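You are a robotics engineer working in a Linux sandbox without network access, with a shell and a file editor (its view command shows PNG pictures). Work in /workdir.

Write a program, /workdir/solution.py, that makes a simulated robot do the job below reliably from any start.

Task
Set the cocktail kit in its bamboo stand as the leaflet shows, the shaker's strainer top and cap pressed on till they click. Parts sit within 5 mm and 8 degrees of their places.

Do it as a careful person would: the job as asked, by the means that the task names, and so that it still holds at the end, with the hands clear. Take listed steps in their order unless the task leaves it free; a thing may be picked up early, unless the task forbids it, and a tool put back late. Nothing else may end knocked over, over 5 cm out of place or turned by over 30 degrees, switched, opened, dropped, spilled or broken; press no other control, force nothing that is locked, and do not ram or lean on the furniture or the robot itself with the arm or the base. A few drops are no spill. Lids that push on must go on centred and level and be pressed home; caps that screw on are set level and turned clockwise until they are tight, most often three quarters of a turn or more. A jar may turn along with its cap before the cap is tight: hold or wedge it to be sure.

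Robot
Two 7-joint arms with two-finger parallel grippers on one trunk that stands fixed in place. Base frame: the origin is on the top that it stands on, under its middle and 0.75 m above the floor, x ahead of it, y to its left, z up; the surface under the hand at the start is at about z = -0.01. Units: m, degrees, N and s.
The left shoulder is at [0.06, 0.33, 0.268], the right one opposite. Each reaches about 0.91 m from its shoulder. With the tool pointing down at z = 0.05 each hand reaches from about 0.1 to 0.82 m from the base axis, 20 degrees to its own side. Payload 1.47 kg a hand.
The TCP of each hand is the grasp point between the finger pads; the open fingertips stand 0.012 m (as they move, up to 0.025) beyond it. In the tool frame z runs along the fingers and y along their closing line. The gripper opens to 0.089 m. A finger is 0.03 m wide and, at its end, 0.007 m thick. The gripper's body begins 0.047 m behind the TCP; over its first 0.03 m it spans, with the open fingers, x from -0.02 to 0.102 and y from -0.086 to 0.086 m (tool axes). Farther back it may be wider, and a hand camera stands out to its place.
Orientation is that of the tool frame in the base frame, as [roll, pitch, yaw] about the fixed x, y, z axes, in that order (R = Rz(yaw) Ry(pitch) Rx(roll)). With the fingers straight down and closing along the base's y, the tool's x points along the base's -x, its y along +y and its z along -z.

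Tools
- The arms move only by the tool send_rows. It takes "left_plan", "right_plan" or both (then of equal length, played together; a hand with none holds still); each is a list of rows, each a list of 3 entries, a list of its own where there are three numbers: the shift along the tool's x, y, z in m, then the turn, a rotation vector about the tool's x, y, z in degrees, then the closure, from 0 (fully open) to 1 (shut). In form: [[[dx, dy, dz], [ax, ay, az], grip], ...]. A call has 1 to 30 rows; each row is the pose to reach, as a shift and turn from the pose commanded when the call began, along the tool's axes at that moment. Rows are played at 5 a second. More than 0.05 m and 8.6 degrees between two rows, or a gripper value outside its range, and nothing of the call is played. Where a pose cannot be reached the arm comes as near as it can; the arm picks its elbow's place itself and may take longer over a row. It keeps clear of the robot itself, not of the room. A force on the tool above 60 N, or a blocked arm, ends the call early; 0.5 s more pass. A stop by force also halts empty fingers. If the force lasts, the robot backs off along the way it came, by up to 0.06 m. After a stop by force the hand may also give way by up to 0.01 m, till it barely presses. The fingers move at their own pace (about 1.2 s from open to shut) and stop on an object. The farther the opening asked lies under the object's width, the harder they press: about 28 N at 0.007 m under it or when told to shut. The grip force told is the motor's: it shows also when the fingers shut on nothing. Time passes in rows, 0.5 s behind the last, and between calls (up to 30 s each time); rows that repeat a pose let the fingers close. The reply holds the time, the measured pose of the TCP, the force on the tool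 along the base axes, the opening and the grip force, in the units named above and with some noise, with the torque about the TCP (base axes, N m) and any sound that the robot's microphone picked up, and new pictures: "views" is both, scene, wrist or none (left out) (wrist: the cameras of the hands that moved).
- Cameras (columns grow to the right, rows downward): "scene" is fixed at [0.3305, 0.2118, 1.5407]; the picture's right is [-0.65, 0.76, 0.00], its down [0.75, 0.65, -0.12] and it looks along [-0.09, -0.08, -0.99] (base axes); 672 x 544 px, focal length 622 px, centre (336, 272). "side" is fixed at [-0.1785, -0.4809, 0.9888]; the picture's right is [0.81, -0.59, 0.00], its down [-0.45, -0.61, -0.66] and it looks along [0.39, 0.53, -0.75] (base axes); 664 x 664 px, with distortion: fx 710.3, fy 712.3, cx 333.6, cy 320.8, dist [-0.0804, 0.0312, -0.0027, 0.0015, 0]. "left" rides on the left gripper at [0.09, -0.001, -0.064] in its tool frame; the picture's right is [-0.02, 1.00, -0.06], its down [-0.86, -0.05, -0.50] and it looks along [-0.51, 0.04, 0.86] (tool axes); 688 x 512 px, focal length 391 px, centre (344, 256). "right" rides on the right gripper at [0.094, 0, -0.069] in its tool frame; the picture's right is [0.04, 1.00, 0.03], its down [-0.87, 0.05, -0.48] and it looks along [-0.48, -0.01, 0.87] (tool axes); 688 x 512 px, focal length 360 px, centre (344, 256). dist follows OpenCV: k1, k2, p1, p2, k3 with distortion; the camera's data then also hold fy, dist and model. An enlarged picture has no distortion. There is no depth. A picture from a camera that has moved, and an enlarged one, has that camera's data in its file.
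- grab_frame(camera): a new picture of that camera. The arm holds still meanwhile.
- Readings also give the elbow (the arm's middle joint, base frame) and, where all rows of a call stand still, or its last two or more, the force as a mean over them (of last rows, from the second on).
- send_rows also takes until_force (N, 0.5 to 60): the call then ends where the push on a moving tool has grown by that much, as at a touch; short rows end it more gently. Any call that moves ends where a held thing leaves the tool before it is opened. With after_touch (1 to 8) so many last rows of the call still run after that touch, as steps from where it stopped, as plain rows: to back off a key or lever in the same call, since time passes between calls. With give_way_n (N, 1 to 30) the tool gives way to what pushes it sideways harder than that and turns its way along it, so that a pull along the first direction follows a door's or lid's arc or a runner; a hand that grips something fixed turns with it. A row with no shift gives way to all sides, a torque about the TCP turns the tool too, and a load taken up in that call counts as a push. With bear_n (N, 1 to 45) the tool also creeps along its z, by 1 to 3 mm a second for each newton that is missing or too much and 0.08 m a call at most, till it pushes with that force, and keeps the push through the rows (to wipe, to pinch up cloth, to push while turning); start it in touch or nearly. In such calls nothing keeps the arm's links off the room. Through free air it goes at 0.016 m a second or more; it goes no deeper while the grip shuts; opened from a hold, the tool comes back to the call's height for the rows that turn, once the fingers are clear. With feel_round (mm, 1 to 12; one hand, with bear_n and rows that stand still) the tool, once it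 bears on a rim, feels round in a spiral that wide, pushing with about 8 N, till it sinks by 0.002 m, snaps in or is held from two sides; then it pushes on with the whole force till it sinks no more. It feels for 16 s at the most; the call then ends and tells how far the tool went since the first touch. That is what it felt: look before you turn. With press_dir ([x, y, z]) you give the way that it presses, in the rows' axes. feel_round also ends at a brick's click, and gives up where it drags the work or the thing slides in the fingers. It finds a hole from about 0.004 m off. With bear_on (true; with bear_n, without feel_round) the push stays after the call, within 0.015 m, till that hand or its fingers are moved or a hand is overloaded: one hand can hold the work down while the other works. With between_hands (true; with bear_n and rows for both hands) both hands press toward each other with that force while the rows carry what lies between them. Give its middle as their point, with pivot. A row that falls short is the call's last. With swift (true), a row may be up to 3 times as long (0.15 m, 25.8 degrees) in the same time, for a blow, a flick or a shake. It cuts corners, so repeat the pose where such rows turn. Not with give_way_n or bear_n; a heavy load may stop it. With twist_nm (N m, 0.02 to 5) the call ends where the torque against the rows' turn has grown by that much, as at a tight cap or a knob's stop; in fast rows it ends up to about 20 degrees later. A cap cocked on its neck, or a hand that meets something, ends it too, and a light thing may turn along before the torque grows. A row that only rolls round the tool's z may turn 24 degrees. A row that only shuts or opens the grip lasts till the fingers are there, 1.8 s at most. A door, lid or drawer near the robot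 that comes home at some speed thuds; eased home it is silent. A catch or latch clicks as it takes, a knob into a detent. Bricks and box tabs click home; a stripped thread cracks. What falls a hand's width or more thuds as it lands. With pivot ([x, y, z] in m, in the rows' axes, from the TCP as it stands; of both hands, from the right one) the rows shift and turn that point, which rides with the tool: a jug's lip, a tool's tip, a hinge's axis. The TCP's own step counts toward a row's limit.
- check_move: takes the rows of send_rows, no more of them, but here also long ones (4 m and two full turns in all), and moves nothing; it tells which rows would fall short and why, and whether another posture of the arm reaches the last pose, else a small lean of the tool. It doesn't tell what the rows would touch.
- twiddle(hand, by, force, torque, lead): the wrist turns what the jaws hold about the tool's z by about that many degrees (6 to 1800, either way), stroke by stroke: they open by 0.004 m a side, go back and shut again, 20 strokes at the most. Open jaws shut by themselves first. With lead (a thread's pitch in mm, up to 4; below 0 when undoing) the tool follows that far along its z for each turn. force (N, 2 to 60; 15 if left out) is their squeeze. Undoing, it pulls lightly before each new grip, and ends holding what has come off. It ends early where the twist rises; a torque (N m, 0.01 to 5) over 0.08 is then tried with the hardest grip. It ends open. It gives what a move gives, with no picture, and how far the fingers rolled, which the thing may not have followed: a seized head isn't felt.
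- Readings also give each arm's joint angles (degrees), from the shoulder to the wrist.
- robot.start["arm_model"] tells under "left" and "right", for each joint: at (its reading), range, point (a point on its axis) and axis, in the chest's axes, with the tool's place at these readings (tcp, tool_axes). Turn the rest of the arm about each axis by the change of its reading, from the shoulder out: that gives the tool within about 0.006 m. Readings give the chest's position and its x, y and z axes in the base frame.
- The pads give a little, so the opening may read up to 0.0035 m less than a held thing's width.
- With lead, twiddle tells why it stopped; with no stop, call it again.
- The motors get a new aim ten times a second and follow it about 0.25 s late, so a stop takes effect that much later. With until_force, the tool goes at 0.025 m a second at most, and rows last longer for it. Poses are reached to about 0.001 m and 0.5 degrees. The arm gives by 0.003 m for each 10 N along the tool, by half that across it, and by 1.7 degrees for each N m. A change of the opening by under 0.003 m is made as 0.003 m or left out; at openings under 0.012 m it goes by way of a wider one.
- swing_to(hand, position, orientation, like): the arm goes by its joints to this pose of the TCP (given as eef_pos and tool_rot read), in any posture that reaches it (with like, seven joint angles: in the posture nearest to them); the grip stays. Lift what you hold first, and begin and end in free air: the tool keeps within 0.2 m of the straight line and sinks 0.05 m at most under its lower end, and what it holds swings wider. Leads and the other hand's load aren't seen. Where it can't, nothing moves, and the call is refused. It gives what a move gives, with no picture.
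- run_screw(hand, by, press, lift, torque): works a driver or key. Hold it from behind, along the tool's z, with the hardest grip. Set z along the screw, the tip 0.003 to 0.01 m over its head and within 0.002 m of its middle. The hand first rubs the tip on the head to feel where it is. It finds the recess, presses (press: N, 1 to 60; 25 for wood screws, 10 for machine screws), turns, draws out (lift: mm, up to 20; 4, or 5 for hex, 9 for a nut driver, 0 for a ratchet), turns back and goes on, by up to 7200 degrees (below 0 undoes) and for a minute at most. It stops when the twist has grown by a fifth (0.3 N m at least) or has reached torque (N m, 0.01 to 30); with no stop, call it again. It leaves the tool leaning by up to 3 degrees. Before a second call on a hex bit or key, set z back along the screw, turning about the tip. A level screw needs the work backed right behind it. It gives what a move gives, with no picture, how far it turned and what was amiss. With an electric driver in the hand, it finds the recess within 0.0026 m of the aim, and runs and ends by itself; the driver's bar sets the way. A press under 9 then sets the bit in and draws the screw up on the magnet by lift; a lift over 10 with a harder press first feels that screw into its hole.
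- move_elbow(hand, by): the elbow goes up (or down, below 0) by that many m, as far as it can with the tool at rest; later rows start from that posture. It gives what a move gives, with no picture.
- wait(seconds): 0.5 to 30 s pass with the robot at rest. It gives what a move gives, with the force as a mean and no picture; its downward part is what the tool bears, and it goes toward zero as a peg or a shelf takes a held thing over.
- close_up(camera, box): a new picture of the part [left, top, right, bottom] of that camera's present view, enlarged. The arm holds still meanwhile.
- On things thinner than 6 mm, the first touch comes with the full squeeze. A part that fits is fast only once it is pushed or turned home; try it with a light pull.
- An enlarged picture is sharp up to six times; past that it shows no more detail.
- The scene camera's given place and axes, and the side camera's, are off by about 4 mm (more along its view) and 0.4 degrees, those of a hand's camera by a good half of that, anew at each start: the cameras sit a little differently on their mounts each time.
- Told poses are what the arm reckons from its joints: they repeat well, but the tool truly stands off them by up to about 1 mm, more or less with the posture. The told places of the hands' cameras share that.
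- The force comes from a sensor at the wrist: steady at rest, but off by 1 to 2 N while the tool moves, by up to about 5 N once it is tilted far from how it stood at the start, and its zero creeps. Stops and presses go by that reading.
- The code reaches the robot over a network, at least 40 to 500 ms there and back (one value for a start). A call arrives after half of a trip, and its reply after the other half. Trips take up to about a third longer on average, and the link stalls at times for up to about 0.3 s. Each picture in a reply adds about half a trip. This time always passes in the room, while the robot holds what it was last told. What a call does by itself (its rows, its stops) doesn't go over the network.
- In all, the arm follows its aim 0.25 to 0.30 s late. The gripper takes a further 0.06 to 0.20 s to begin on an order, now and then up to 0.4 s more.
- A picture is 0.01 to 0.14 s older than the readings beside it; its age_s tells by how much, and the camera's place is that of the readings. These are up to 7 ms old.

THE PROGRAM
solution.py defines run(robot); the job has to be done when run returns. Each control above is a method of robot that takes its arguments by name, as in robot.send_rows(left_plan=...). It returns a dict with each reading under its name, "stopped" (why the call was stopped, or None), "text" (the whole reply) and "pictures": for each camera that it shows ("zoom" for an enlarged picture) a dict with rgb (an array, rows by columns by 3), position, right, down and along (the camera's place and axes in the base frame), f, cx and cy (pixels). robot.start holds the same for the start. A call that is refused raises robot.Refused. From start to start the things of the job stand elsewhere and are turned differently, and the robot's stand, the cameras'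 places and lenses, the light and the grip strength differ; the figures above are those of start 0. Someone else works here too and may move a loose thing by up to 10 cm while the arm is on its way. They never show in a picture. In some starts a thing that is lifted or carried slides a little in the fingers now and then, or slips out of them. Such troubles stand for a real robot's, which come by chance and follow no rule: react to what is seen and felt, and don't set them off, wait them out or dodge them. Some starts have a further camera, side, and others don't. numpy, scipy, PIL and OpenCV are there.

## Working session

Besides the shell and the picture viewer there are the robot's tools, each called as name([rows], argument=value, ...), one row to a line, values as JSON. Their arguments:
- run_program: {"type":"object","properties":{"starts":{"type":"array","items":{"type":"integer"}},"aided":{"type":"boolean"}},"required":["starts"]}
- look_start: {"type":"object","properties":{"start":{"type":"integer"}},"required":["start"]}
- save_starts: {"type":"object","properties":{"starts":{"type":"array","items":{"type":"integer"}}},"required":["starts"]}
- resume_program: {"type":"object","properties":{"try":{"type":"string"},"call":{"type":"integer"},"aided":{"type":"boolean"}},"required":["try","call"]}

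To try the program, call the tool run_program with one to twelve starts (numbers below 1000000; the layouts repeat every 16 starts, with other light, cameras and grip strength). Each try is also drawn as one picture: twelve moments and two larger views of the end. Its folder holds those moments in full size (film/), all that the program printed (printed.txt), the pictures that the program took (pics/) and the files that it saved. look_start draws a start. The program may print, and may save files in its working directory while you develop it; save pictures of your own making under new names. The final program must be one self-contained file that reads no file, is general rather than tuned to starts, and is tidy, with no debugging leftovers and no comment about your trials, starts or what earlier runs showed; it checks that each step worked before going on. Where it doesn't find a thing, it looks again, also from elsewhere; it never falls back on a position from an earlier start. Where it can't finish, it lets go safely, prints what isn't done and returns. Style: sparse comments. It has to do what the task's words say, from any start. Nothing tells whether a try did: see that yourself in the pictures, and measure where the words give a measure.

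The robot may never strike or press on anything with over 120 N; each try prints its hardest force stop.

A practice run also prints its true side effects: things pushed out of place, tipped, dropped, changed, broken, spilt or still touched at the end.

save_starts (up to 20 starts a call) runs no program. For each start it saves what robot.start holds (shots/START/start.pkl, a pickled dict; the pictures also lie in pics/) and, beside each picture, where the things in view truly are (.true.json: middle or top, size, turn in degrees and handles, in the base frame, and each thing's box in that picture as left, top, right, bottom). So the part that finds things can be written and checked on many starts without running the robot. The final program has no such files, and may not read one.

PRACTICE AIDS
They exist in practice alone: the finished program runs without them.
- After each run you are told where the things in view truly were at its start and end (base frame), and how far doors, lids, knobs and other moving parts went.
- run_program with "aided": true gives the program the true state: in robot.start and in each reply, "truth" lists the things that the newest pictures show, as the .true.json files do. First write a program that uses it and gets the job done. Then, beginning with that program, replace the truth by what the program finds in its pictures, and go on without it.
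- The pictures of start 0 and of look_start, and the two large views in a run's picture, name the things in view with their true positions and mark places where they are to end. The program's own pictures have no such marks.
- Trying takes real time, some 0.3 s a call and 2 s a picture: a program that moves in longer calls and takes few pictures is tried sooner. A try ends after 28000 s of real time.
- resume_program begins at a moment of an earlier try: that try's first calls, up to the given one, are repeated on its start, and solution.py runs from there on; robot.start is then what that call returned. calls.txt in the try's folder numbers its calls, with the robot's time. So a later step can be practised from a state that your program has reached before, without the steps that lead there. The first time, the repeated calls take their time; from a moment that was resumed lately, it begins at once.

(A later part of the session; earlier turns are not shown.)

View /workdir/v/a.png

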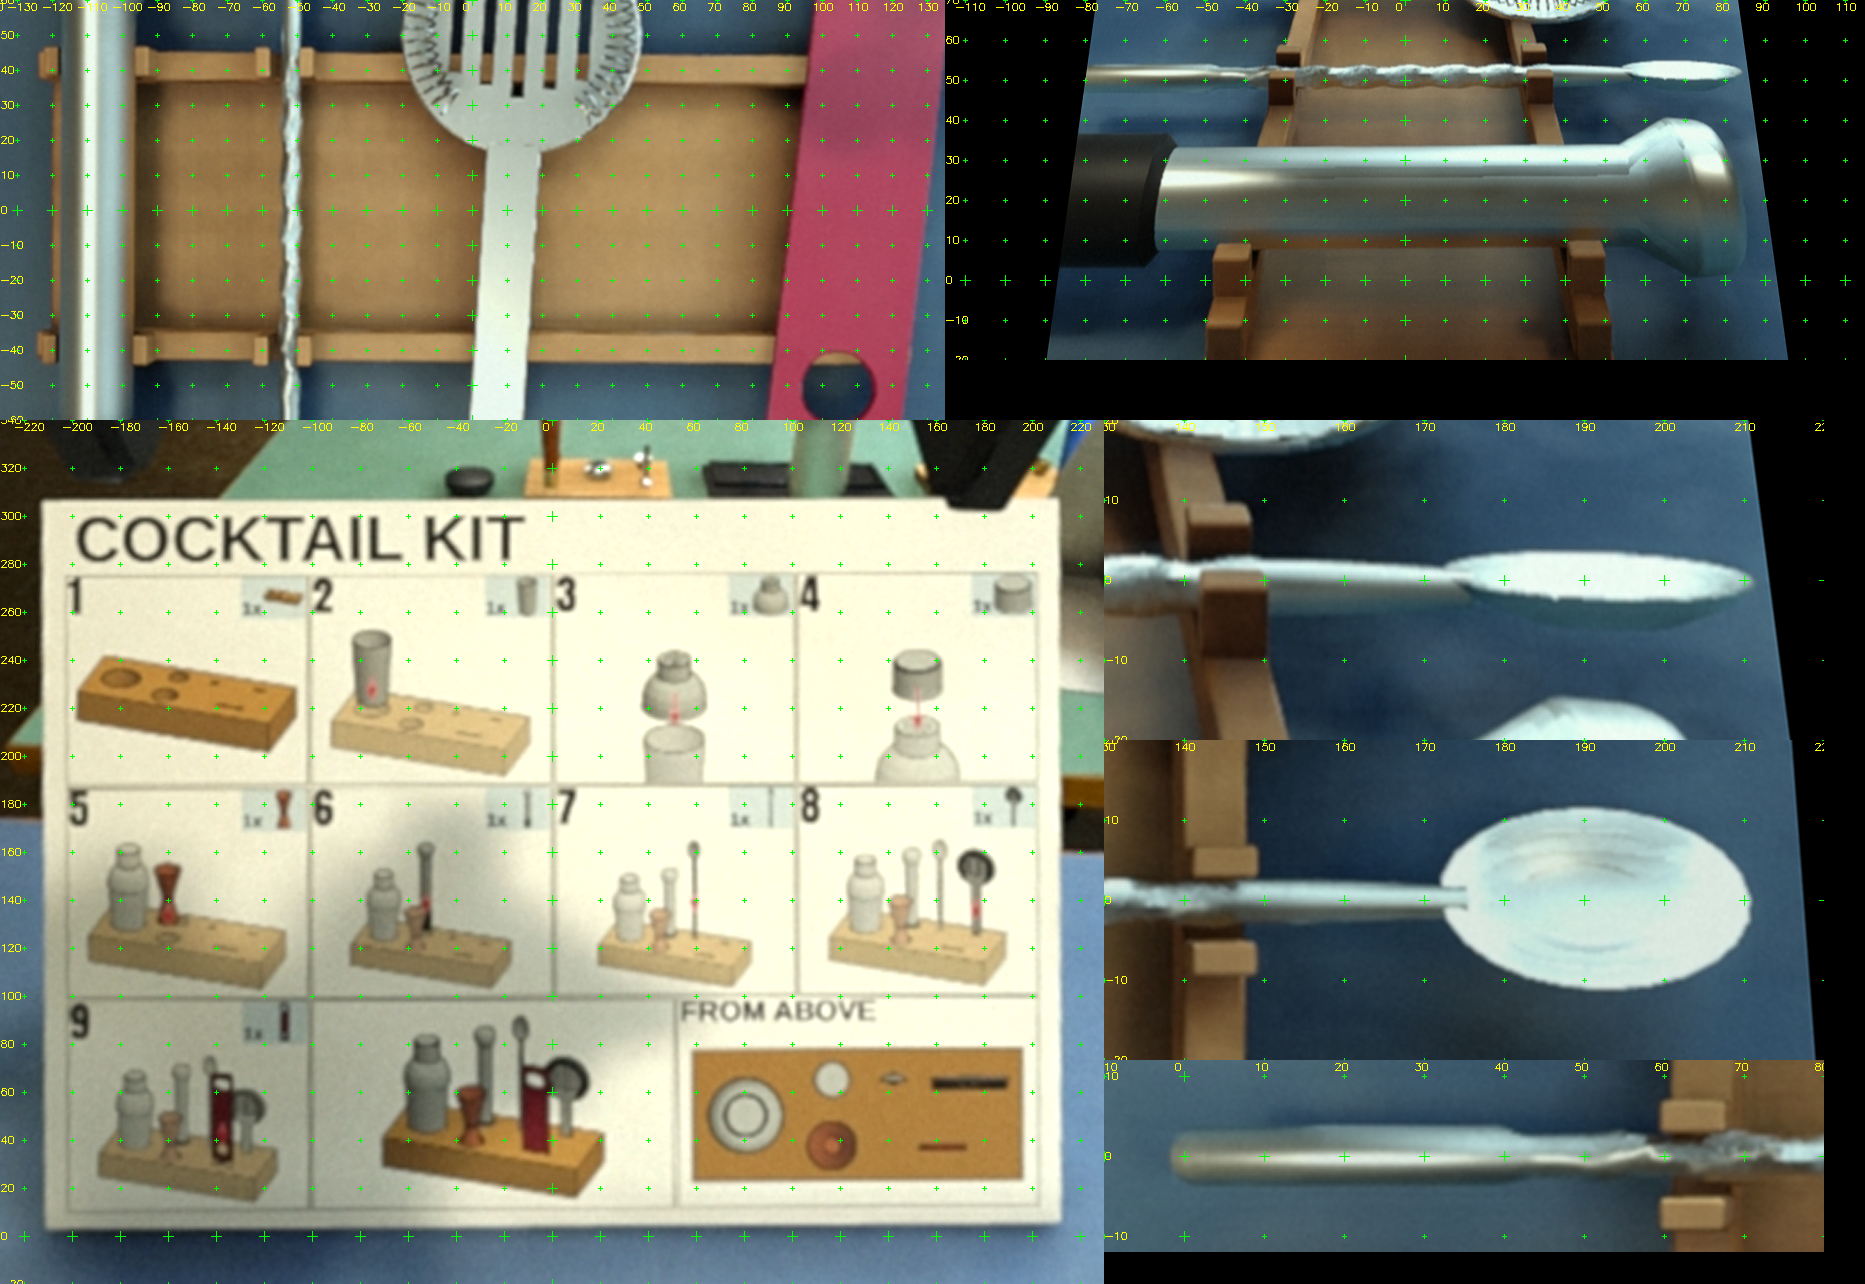

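```bash
cd /workdir && ls && wc -l src/*.py && cat src/a_base.py src/b_kin.py
```

```text
dev.py
exp
mont.py
pics
py
runs
shots
solution.py
src
start0
v
  104 src/a_base.py
   70 src/b_kin.py
  290 src/c_body.py
   81 src/d_view.py
  169 src/e_shapes.py
  169 src/f_fit.py
   98 src/g_rig.py
  981 total
"""Sets a cocktail kit in its bamboo stand with a two-armed robot."""
import itertools
import math

import cv2
import numpy as np
from scipy import ndimage
from scipy.optimize import least_squares
from scipy.spatial.transform import Rotation

DEG = math.pi / 180
EX, EY, EZ = np.eye(3)
HANDS = ("left", "right")


class Failed(Exception):
    """A step did not work out."""


# ---------------------------------------------------------------- geometry

def vec(*values):
    return np.array(values, float)


def unit(v):
    v = np.asarray(v, float)
    return v / np.maximum(np.linalg.norm(v, axis=-1, keepdims=True), 1e-12)


def norm(v):
    return float(np.linalg.norm(v))


def wrap(angle):
    return (angle + math.pi) % (2 * math.pi) - math.pi


def turn(rotvec):
    return cv2.Rodrigues(np.array(rotvec, float))[0]


def turn_of(matrix):
    return Rotation.from_matrix(matrix).as_rotvec()


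def pose(position=(0, 0, 0), rotation=np.eye(3)):
    result = np.eye(4)
    result[:3, :3] = rotation
    result[:3, 3] = position
    return result


def frame(position, z, x):
    """The pose with this z axis whose x axis is as near to x as it can be."""
    z = unit(z)
    y = unit(np.cross(z, x))
    return pose(position, np.column_stack([np.cross(y, z), y, z]))


def upright(position, yaw=0.0):
    return pose(position, turn(EZ * yaw))


def inverse(T):
    return pose(-T[:3, :3].T @ T[:3, 3], T[:3, :3].T)


def shifted(T, offset):
    return pose(T[:3, 3] + offset, T[:3, :3])


def apply(T, points):
    return np.asarray(points, float) @ T[:3, :3].T + T[:3, 3]


def heading(angle):
    return vec(math.cos(angle), math.sin(angle), 0)


def azimuth(v):
    return math.atan2(v[1], v[0])


def between(a, b):
    return math.acos(np.clip(unit(a) @ unit(b), -1, 1))


def gap(A, B):
    """Distance and angle between two poses."""
    return norm(A[:3, 3] - B[:3, 3]), norm(turn_of(A[:3, :3].T @ B[:3, :3]))


def line(A, B, step, step_angle):
    """Poses from A (left out) to B."""
    distance, angle = gap(A, B)
    count = max(1, math.ceil(max(distance / step, angle / step_angle)))
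    rotvec = turn_of(A[:3, :3].T @ B[:3, :3])
    return [pose(A[:3, 3] + t * (B[:3, 3] - A[:3, 3]), A[:3, :3] @ turn(rotvec * t))
            for t in np.arange(1, count + 1) / count]


def other(hand):
    return HANDS[hand == HANDS[0]]


# -------------------------------------------------------------- kinematics

class Chain:
    """One arm's kinematics, for many postures at once."""

    def __init__(self, start, hand):
        model = start["arm_model"][hand]
        chest = pose(start["chest position"], np.array(start["chest axes"]).T)
        self.at = np.radians(model["at"])
        self.low, self.high = np.radians(model["range"]).T
        self.points = apply(chest, model["point"])
        self.axes = unit(np.array(model["axis"]) @ chest[:3, :3].T)
        self.tool = read_pose(start, hand)
        self.skew = np.array([np.cross(np.eye(3), axis) for axis in self.axes])
        self.skew2 = self.skew @ self.skew

    def links(self, q):
        """How each link has moved since the model's posture: (n, 7, 4, 4)."""
        angle = (np.atleast_2d(q) - self.at)[:, :, None, None]
        moves = np.zeros(angle.shape[:2] + (4, 4))
        rotation = np.eye(3) + np.sin(angle) * self.skew + (1 - np.cos(angle)) * self.skew2
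        moves[..., :3, :3] = rotation
        moves[..., :3, 3] = self.points - (rotation @ self.points[:, :, None])[..., 0]
        moves[..., 3, 3] = 1
        for j in range(1, 7):
            moves[:, j] = moves[:, j - 1] @ moves[:, j]
        return moves

    def forward(self, q):
        return self.links(q)[:, 6] @ self.tool

    def jacobian(self, q):
        moves = self.links(q)
        tool = moves[:, 6] @ self.tool
        axes = (moves[..., :3, :3] @ self.axes[:, :, None])[..., 0]
        points = (moves[..., :3, :3] @ self.points[:, :, None])[..., 0] + moves[..., :3, 3]
        columns = np.concatenate([np.cross(axes, tool[:, None, :3, 3] - points), 0.3 * axes], 2)
        return tool, columns.transpose(0, 2, 1)

    def solve(self, goals, seeds, rounds=30, margin=2 * DEG):
        """Postures near the seeds that reach the goals, and which of them do."""
        q = np.array(np.atleast_2d(seeds), float)
        goals = np.broadcast_to(goals, (len(q), 4, 4))
        done = np.zeros(len(q), bool)
        live = np.arange(len(q))
        for _ in range(rounds):
            tool, jacobian = self.jacobian(q[live])
            rest = goals[live, :3, :3] @ tool[:, :3, :3].transpose(0, 2, 1)
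            sine = 0.5 * (rest[:, [2, 0, 1], [1, 2, 0]] - rest[:, [1, 2, 0], [2, 0, 1]])
            angle = np.arctan2(np.linalg.norm(sine, axis=1), 0.5 * (np.trace(rest, axis1=1, axis2=2) - 1))
            error = np.hstack([goals[live, :3, 3] - tool[:, :3, 3], 0.3 * unit(sine) * angle[:, None]])
            size = np.linalg.norm(error, axis=1)
            busy = size > 2e-4
            done[live[~busy]] = True
            live, jacobian, error, size = live[busy], jacobian[busy], error[busy], size[busy]
            if not len(live):
                break
            across = jacobian.transpose(0, 2, 1)
            damping = (2e-5 + 0.03 * size ** 2)[:, None, None] * np.eye(6)
            step = (across @ np.linalg.solve(jacobian @ across + damping, error[..., None]))[..., 0]
            step /= np.maximum(1, np.abs(step).max(1, keepdims=True) / 0.6)
            q[live] = np.clip(q[live] + step, self.low + margin, self.high - margin)
        return q, done


def read_pose(reply, hand):
    rotation = Rotation.from_euler("xyz", reply[hand + "_tool_rot"], degrees=True)
    return pose(reply[hand + "_eef_pos"], rotation.as_matrix())
```

```bash
cd /workdir && cat src/c_body.py src/d_view.py
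```

```text
# -------------------------------------------------------- collision shapes

def beads(a, b, radius, spacing=1.0):
    """Balls (x, y, z, radius) that fill a capsule."""
    count = math.ceil(norm(np.subtract(b, a)) / (radius * spacing)) + 1
    return np.column_stack([np.linspace(a, b, count), np.full(count, radius)])


# Link, ends and radius of the right arm's capsules, with all joints at zero.
LIMBS = (
    (0, (0, 0, 0.04), (0, 0, 0.268), 0.05),
    (1, (0, 0.03, 0.268), (0, 0.068, 0.268), 0.055),
    (1, (0, 0.068, 0.31), (0, 0.062, 0.38), 0.054),
    (1, (0, 0.025, 0.41), (0, 0, 0.45), 0.054),
    (2, (0, 0, 0.49), (0.0525, 0, 0.561), 0.052),
    (3, (0.0525, -0.058, 0.561), (-0.005, -0.055, 0.655), 0.052),
    (3, (-0.025, -0.01, 0.675), (-0.025, 0, 0.76), 0.048),
    (4, (-0.025, -0.03, 0.79), (-0.025, -0.055, 0.85), 0.037),
    (4, (-0.025, -0.05, 0.9), (-0.025, -0.05, 0.9), 0.043),
    (5, (-0.025, 0, 0.9036), (-0.101, 0, 0.88), 0.05),
    (5, (-0.101, 0, 0.92), (-0.101, 0, 0.99), 0.042),
)
MAST = np.vstack([
    beads((0, 0, 0.1), (-0.15, 0, 0.7), 0.03),
    beads((0, 0, 0.015), (0, 0, 0.045), 0.052),
    beads((-0.08, 0, 0.095), (0.04, 0, 0.095), 0.032),
    beads((-0.12, -0.03, 0.8), (-0.12, 0.03, 0.8), 0.075),
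])
PALM = np.vstack([
    beads((0.005, -0.022, -0.069), (0.005, 0.022, -0.069), 0.028),
    beads((0.003, -0.02, -0.098), (0.003, 0.02, -0.098), 0.034),
    beads((0, -0.012, -0.13), (0, 0.012, -0.13), 0.039),
    beads((-0.042, 0, -0.108), (-0.042, 0, -0.088), 0.02),
    beads((0.045, 0, -0.112), (0.075, 0, -0.089), 0.012),
])
OPEN = 0.0888


def fingertip(width):
    """How far the fingertips stand beyond the TCP at this opening."""
    return math.sqrt(0.055 ** 2 - (width / 2 - 0.0089) ** 2) - 0.030


def fingers(width):
    y, z = width / 2, fingertip(width)
    finger = np.vstack([
        beads((-0.0115, y + 0.0037, z - 0.004), (0.0115, y + 0.0037, z - 0.004), 0.004, 2),
        beads((-0.0105, y + 0.005, z - 0.013), (0.0105, y + 0.005, z - 0.013), 0.0053, 2),
        beads((-0.0095, y + 0.006, z - 0.023), (0.0095, y + 0.006, z - 0.023), 0.0062, 2),
        beads((-0.008, y + 0.0075, z - 0.034), (0.008, y + 0.0075, z - 0.034), 0.008, 2),
        [(0, y + 0.014, z - 0.046, 0.014), (0, y + 0.027, z - 0.06, 0.014),
         (0, y / 2 + 0.045, z / 2 - 0.078, 0.015)],
    ])
    return np.vstack([finger, finger * (1, -1, 1, 1)])


def place_balls(T, balls):
    """The balls moved by one pose or by a stack of poses."""
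    centres = balls[:, :3] @ np.swapaxes(T[..., :3, :3], -1, -2) + T[..., None, :3, 3]
    return np.concatenate([centres, np.broadcast_to(balls[:, 3:], centres.shape[:-1] + (1,))], -1)


def ball_gap(a, b):
    """Least distance between two sets of balls, for each posture."""
    square = ((a[..., :3] ** 2).sum(-1)[..., :, None] + (b[..., :3] ** 2).sum(-1)[..., None, :]
              - 2 * a[..., :3] @ np.swapaxes(b[..., :3], -1, -2))
    return (np.sqrt(np.maximum(square, 0)) - a[..., :, None, 3] - b[..., None, :, 3]).min((-1, -2))


def box(low, high):
    return pose((np.add(low, high)) / 2), np.subtract(high, low) / 2, 0.0


def drum(radius, bottom, top):
    return pose((0, 0, (bottom + top) / 2)), vec(0, 0, (top - bottom) / 2), radius


def place_solids(T, solids, scale=1.0):
    return [(T @ pose(P[:3, 3] * scale, P[:3, :3]), half * scale, radius * scale)
            for P, half, radius in solids]


class Room:
    """The table top with boxes and cylinders on it."""

    def __init__(self, floor, solids):
        self.floor = floor
        self.solids = [(inverse(P), half, radius) for P, half, radius in solids]

    def solid_distance(self, points, reach=0.13):
        flat = points.reshape(-1, 3)
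        least = np.full(len(flat), reach)
        for back, half, radius in self.solids:
            out = np.abs(flat @ back[:3, :3].T + back[:3, 3]) - half
            near = np.flatnonzero((out[:, 0] < reach + radius) & (out[:, 1] < reach + radius) & (out[:, 2] < reach))
            out = out[near]
            side = np.hypot(*np.maximum(out[:, :2], 0).T) + np.minimum(out[:, :2].max(1), 0) - radius
            distance = (np.hypot(np.maximum(side, 0), np.maximum(out[:, 2], 0))
                        + np.minimum(np.maximum(side, out[:, 2]), 0))
            least[near] = np.minimum(least[near], distance)
        return least.reshape(points.shape[:-1])

    def clearance(self, balls):
        distance = np.minimum(self.solid_distance(balls[..., :3]), balls[..., 2] - self.floor)
        return (distance - balls[..., 3]).min(-1)


class Arm(Chain):
    """An arm with its shape, its camera and its present state."""

    def __init__(self, start, hand):
        super().__init__(start, hand)
        self.hand = hand
        self.base = self.points[0] * (1, 1, 0)
        self.mount = inverse(self.tool) @ camera_pose(start["pictures"][hand])
        mirror = (1, -1 if hand == "left" else 1, 1)
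        zero = self.links(np.zeros(7))[0]
        groups = [(link, place_balls(inverse(zero[link]) @ pose(self.base), beads(a, b, r) * (*mirror, 1)))
                  for link, a, b, r in LIMBS]
        self.limbs = np.vstack([balls for _, balls in groups])
        self.link_of = np.concatenate([[link] * len(balls) for link, balls in groups])
        self.palm = np.vstack([PALM, (*apply(self.mount, (0, 0, -0.013)), 0.02)])
        self.q, self.pose, self.aim = self.at, self.tool, self.tool
        self.width = self.opening = OPEN
        self.force = np.zeros(3)
        self.load = np.zeros((0, 4))

    def hand_balls(self, widths=None):
        return np.vstack([self.palm] + [fingers(w) for w in widths or [self.width]])

    def shape(self, q, widths=None):
        """Balls of the links and of the hand, and the tool's pose, for each posture."""
        moves = self.links(q)
        own = moves[:, self.link_of]
        centres = (own[..., :3, :3] @ self.limbs[:, :3, None])[..., 0] + own[..., :3, 3]
        limbs = np.concatenate([centres, np.broadcast_to(self.limbs[:, 3:], centres.shape[:2] + (1,))], 2)
        tool = moves[:, 6] @ self.tool
        return limbs, place_balls(tool, self.hand_balls(widths)), tool

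    def balls(self, q=None):
        limbs, hand, _ = self.shape(self.q if q is None else q)
        return np.concatenate([limbs, hand], 1).reshape(-1, 4)

    def gaps(self, q, room, others, widths=None, load=None):
        """Clearances for each posture: hand to room, load to room, links to room, all to the robot."""
        limbs, hand, tool = self.shape(q, widths)
        load = self.load if load is None else load
        carried = place_balls(tool, load)
        link = self.link_of
        far = np.concatenate([hand, carried], 1)
        moving = np.concatenate([limbs[:, link > 0], far], 1)
        robot = np.minimum.reduce([
            ball_gap(moving, np.vstack([MAST, others])),
            ball_gap(far, limbs[:, link < 4]),
            ball_gap(hand[:, len(self.palm) - 1:len(self.palm)], limbs[:, link == 4]),
            ball_gap(limbs[:, link > 3], limbs[:, link < 2]),
        ])
        return np.column_stack([
            room.clearance(hand), room.clearance(carried) if len(load) else np.ones(len(tool)),
            room.clearance(limbs[:, link > 0]), robot])

    def slack(self, q):
        """How far each posture is from the nearest joint stop."""
        return np.minimum(q - self.low, self.high - q).min(-1)


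# ------------------------------------------------------------------- paths

JOINT_WEIGHT = vec(1.0, 1.0, 0.8, 0.8, 0.5, 0.5, 0.3)
JOINT_SLACK = 13 * DEG
TRAVEL_GAPS = vec(0.03, 0.03, 0.035, 0.03)
WORK_GAPS = vec(0.001, -1.0, 0.018, 0.014)
RANDOM = np.random.default_rng(0)


def joint_distance(a, b):
    return np.linalg.norm((a - b) * JOINT_WEIGHT, axis=-1)


def seed_postures(arm, goals):
    """One random elbow-up posture facing each goal."""
    count = len(goals)
    wrist = goals[:, :3, 3] - 0.25 * goals[:, :3, 2] - arm.base
    q = RANDOM.uniform(vec(-70, -50, -70, 50, -120, 10, -160), vec(70, 50, 70, 140, 120, 130, 160), (count, 7)) * DEG
    q[:, 0] += np.arctan2(wrist[:, 1], wrist[:, 0]) * arm.axes[0, 2]
    return np.clip(q, arm.low + JOINT_SLACK, arm.high - JOINT_SLACK)


def follow(arm, tracks, room, others, widths=None, load=None, tries=6, start=None, entry=TRAVEL_GAPS):
    """Postures that carry the tool along tracks of equally many poses.

    Gives (cost, track number, postures), the best first.
    """
    tracks = np.asarray(tracks)
    if start is None:
        index = np.repeat(np.arange(len(tracks)), tries)
        seeds = seed_postures(arm, tracks[index, 0])
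        seeds[::tries] = arm.q
        q, ok = arm.solve(tracks[index, 0], seeds, 40, JOINT_SLACK + 8 * DEG)
    else:
        index = np.arange(len(tracks))
        q, ok = arm.solve(tracks[:, 0], np.tile(start, (len(tracks), 1)))
    slack = JOINT_SLACK if start is None else JOINT_SLACK / 2
    index, path = index[ok], q[ok, None]
    for k in range(1, tracks.shape[1]):
        if not len(index):
            return []
        q, ok = arm.solve(tracks[index, k], path[:, -1], 10)
        ok &= (arm.slack(q) > slack) & (np.abs(q - path[:, -1]).max(1) < 28 * DEG)
        index, path = index[ok], np.concatenate([path, q[:, None]], 1)[ok]
    cost = np.zeros(len(index))
    for k in reversed(range(tracks.shape[1])):
        if not len(index):
            return []
        q = path[:, k]
        gaps = np.vstack([arm.gaps(q[i:i + 64], room, others, widths, load) for i in range(0, len(q), 64)])
        agility = np.linalg.svd(arm.jacobian(q)[1], compute_uv=False)[:, -1]
        strain = (np.maximum(0.05 - gaps[:, 2:], 0).sum(1) * 50 + np.maximum(0.1 - agility, 0) * 30
                  + np.maximum(30 * DEG - arm.slack(q), 0) * 3 + np.maximum(np.abs(q[:, 1]) - 65 * DEG, 0))
        ok = (gaps > (entry if k == 0 and start is None else WORK_GAPS)).all(1) & (agility > 0.03)
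        index, path, cost = index[ok], path[ok], np.maximum(cost, strain)[ok]
    cost += 0.35 * joint_distance(path[:, 0], arm.q)
    return [(cost[i], index[i], path[i]) for i in np.argsort(cost)]


def find_path(arm, goal, room, others):
    """Postures to swing through on the way to the goal, or None."""
    ends = np.array([arm.q, goal])
    at_ends = np.minimum(arm.gaps(ends, room, others) - 0.004, TRAVEL_GAPS)

    def clear(q):
        ease = 0.06 * joint_distance(q[:, None], ends)[:, :, None]
        need = np.minimum((at_ends + ease).min(1), TRAVEL_GAPS)
        return (arm.gaps(q, room, others) > need).all(1)

    def advance(a, b):
        steps = np.linspace(a, b, math.ceil(joint_distance(a, b) / 0.05) + 2)[1:]
        reached = a
        for i in range(0, len(steps), 10):
            ok = clear(steps[i:i + 10])
            if not ok.all():
                return steps[i + ok.argmin() - 2] if i + ok.argmin() > 1 else a
            reached = steps[i:i + 10][-1]
        return reached

    def joined(a, b):
        return np.allclose(advance(a, b), b)

    def branch(tree, i):
        return [] if i is None else branch(tree, tree[i][1]) + [tree[i][0]]

    def grow(tree, target):
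        i = int(joint_distance(np.array([q for q, _ in tree]), target).argmin())
        tree.append((advance(tree[i][0], target), i))
        return tree[-1][0]

    if joined(*ends):
        return [goal]
    low, high = arm.low + JOINT_SLACK, arm.high - JOINT_SLACK
    share = RANDOM.uniform(0, 1, (300, 1))
    spread = RANDOM.normal(size=(300, 7)) * RANDOM.uniform(0.1, 0.7, (300, 1))
    vias = np.clip(ends[0] + share * (ends[1] - ends[0]) + spread, low, high)
    vias = vias[clear(vias)]
    for via in vias[np.argsort(joint_distance(vias[:, None], ends).sum(1))][:80]:
        if joined(ends[0], via) and joined(goal, via):
            return [via, goal]
    trees = [[(ends[0], None)], [(ends[1], None)]]
    for k in range(700):
        target = np.clip(ends[RANDOM.integers(2)] + RANDOM.normal(size=7) * RANDOM.uniform(0.2, 1.4), low, high)
        tip = grow(trees[k % 2], target)
        if np.allclose(grow(trees[1 - k % 2], tip), tip):
            nodes = branch(trees[0], -1) + branch(trees[1], -1)[::-1]
            path, i = [], 0
            while i < len(nodes) - 1:
                i = next(j for j in range(len(nodes) - 1, i, -1) if j == i + 1 or joined(nodes[i], nodes[j]))
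                path.append(nodes[i])
            return path
    return None


def short_swings(arm, a, b):
    """Splits a swing till the tool keeps near the straight line in each piece."""
    way = arm.forward(np.linspace(a, b, 13))[:, :3, 3]
    bulge = np.linalg.norm(way - np.linspace(way[0], way[-1], 13), axis=1).max()
    if bulge < 0.13 and way[:, 2].min() > min(way[0, 2], way[-1, 2]) - 0.03 and np.abs(b - a).max() < 170 * DEG:
        return [b]
    middle = (a + b) / 2
    return short_swings(arm, a, middle) + short_swings(arm, middle, b)


# ---------------------------------------------------------------- pictures

def camera_pose(picture):
    u, _, vt = np.linalg.svd(np.column_stack([picture["right"], picture["down"], picture["along"]]))
    return pose(picture["position"], u @ vt)


class View:
    """A picture without lens distortion, with its camera."""

    def __init__(self, camera, picture, fix=np.eye(4), screens=np.zeros((0, 4))):
        self.camera = camera
        self.told = camera_pose(picture)
        self.pose = self.told @ fix
        self.f, self.centre = float(picture["f"]), vec(picture["cx"], picture["cy"]) - 0.5
        self.rgb = np.ascontiguousarray(picture["rgb"], np.uint8)
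        if picture.get("dist") is not None:
            wanted = np.array([[self.f, 0, self.centre[0]], [0, self.f, self.centre[1]], [0, 0, 1]])
            lens = wanted.copy()
            lens[1, 1] = picture.get("fy", self.f)
            self.rgb = cv2.undistort(self.rgb, lens, np.array(picture["dist"], float), None, wanted)
        self.size = vec(*self.rgb.shape[1::-1])
        self.screens = screens

    @property
    def eye(self):
        return self.pose[:3, 3]

    def project(self, points, camera=None):
        camera = self.pose if camera is None else camera
        local = (np.asarray(points) - camera[:3, 3]) @ camera[:3, :3]
        return self.centre + self.f * local[..., :2] / np.maximum(local[..., 2:], 1e-4)

    def rays(self, pixels):
        flat = (np.asarray(pixels, float) - self.centre) / self.f
        return unit(flat @ self.pose[:3, :2].T + self.pose[:3, 2])

    def on_level(self, pixels, z):
        rays = self.rays(pixels)
        return self.eye + rays * (z - self.eye[2]) / np.minimum(rays[..., 2:], -1e-3)

    def inside(self, pixels, border=2):
        return ((pixels >= border) & (pixels <= self.size - 1 - border)).all(-1)

    def pixel_size(self, point):
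        return max((point - self.eye) @ self.pose[:3, 2], 0.02) / self.f

    def shows(self, points):
        return self.inside(self.project(points), 3) & ~screened(self.eye, points, self.screens)

    def slopes(self, blur):
        """Colour gradients in x and y, in units of the picture's grain."""
        cache = self.__dict__.setdefault("cache", {})
        if blur not in cache:
            tones = np.sqrt(self.rgb.astype(np.float32) + 8) @ OPPONENT.T
            tones = np.dstack([cv2.GaussianBlur(tones[..., k], (0, 0), blur * (1.4 if k else 1)) for k in range(3)])
            gx, gy = (cv2.Scharr(tones, cv2.CV_32F, dx, 1 - dx) / 32 for dx in (1, 0))
            grain = np.percentile(np.hypot(gx, gy)[::3, ::3], 40, axis=(0, 1)) + 0.012 / blur
            cache[blur] = gx / grain.astype(np.float32), gy / grain.astype(np.float32)
        return cache[blur]


OPPONENT = np.array([(0.58, 0.58, 0.58), (0.7, 0, -0.7), (0.41, -0.82, 0.41)], np.float32)


def screened(eye, points, balls):
    """Which points the balls hide from the eye."""
    centres = balls[:, :3] - eye
    apart = np.linalg.norm(centres, axis=1) > balls[:, 3] + 0.012
    centres, radii = centres[apart], balls[apart, 3] + 1.5 * MM
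    offsets = points - eye
    depth = unit(offsets) @ centres.T
    before = (depth > 0) & (depth < np.linalg.norm(offsets, axis=-1)[..., None] + radii)
    return (before & ((centres ** 2).sum(1) - depth ** 2 < radii ** 2)).any(-1)


def sample(image, pixels):
    pixels = np.asarray(pixels, np.float32)
    return cv2.remap(image, pixels[..., 0], pixels[..., 1], cv2.INTER_LINEAR, borderMode=cv2.BORDER_CONSTANT)
```

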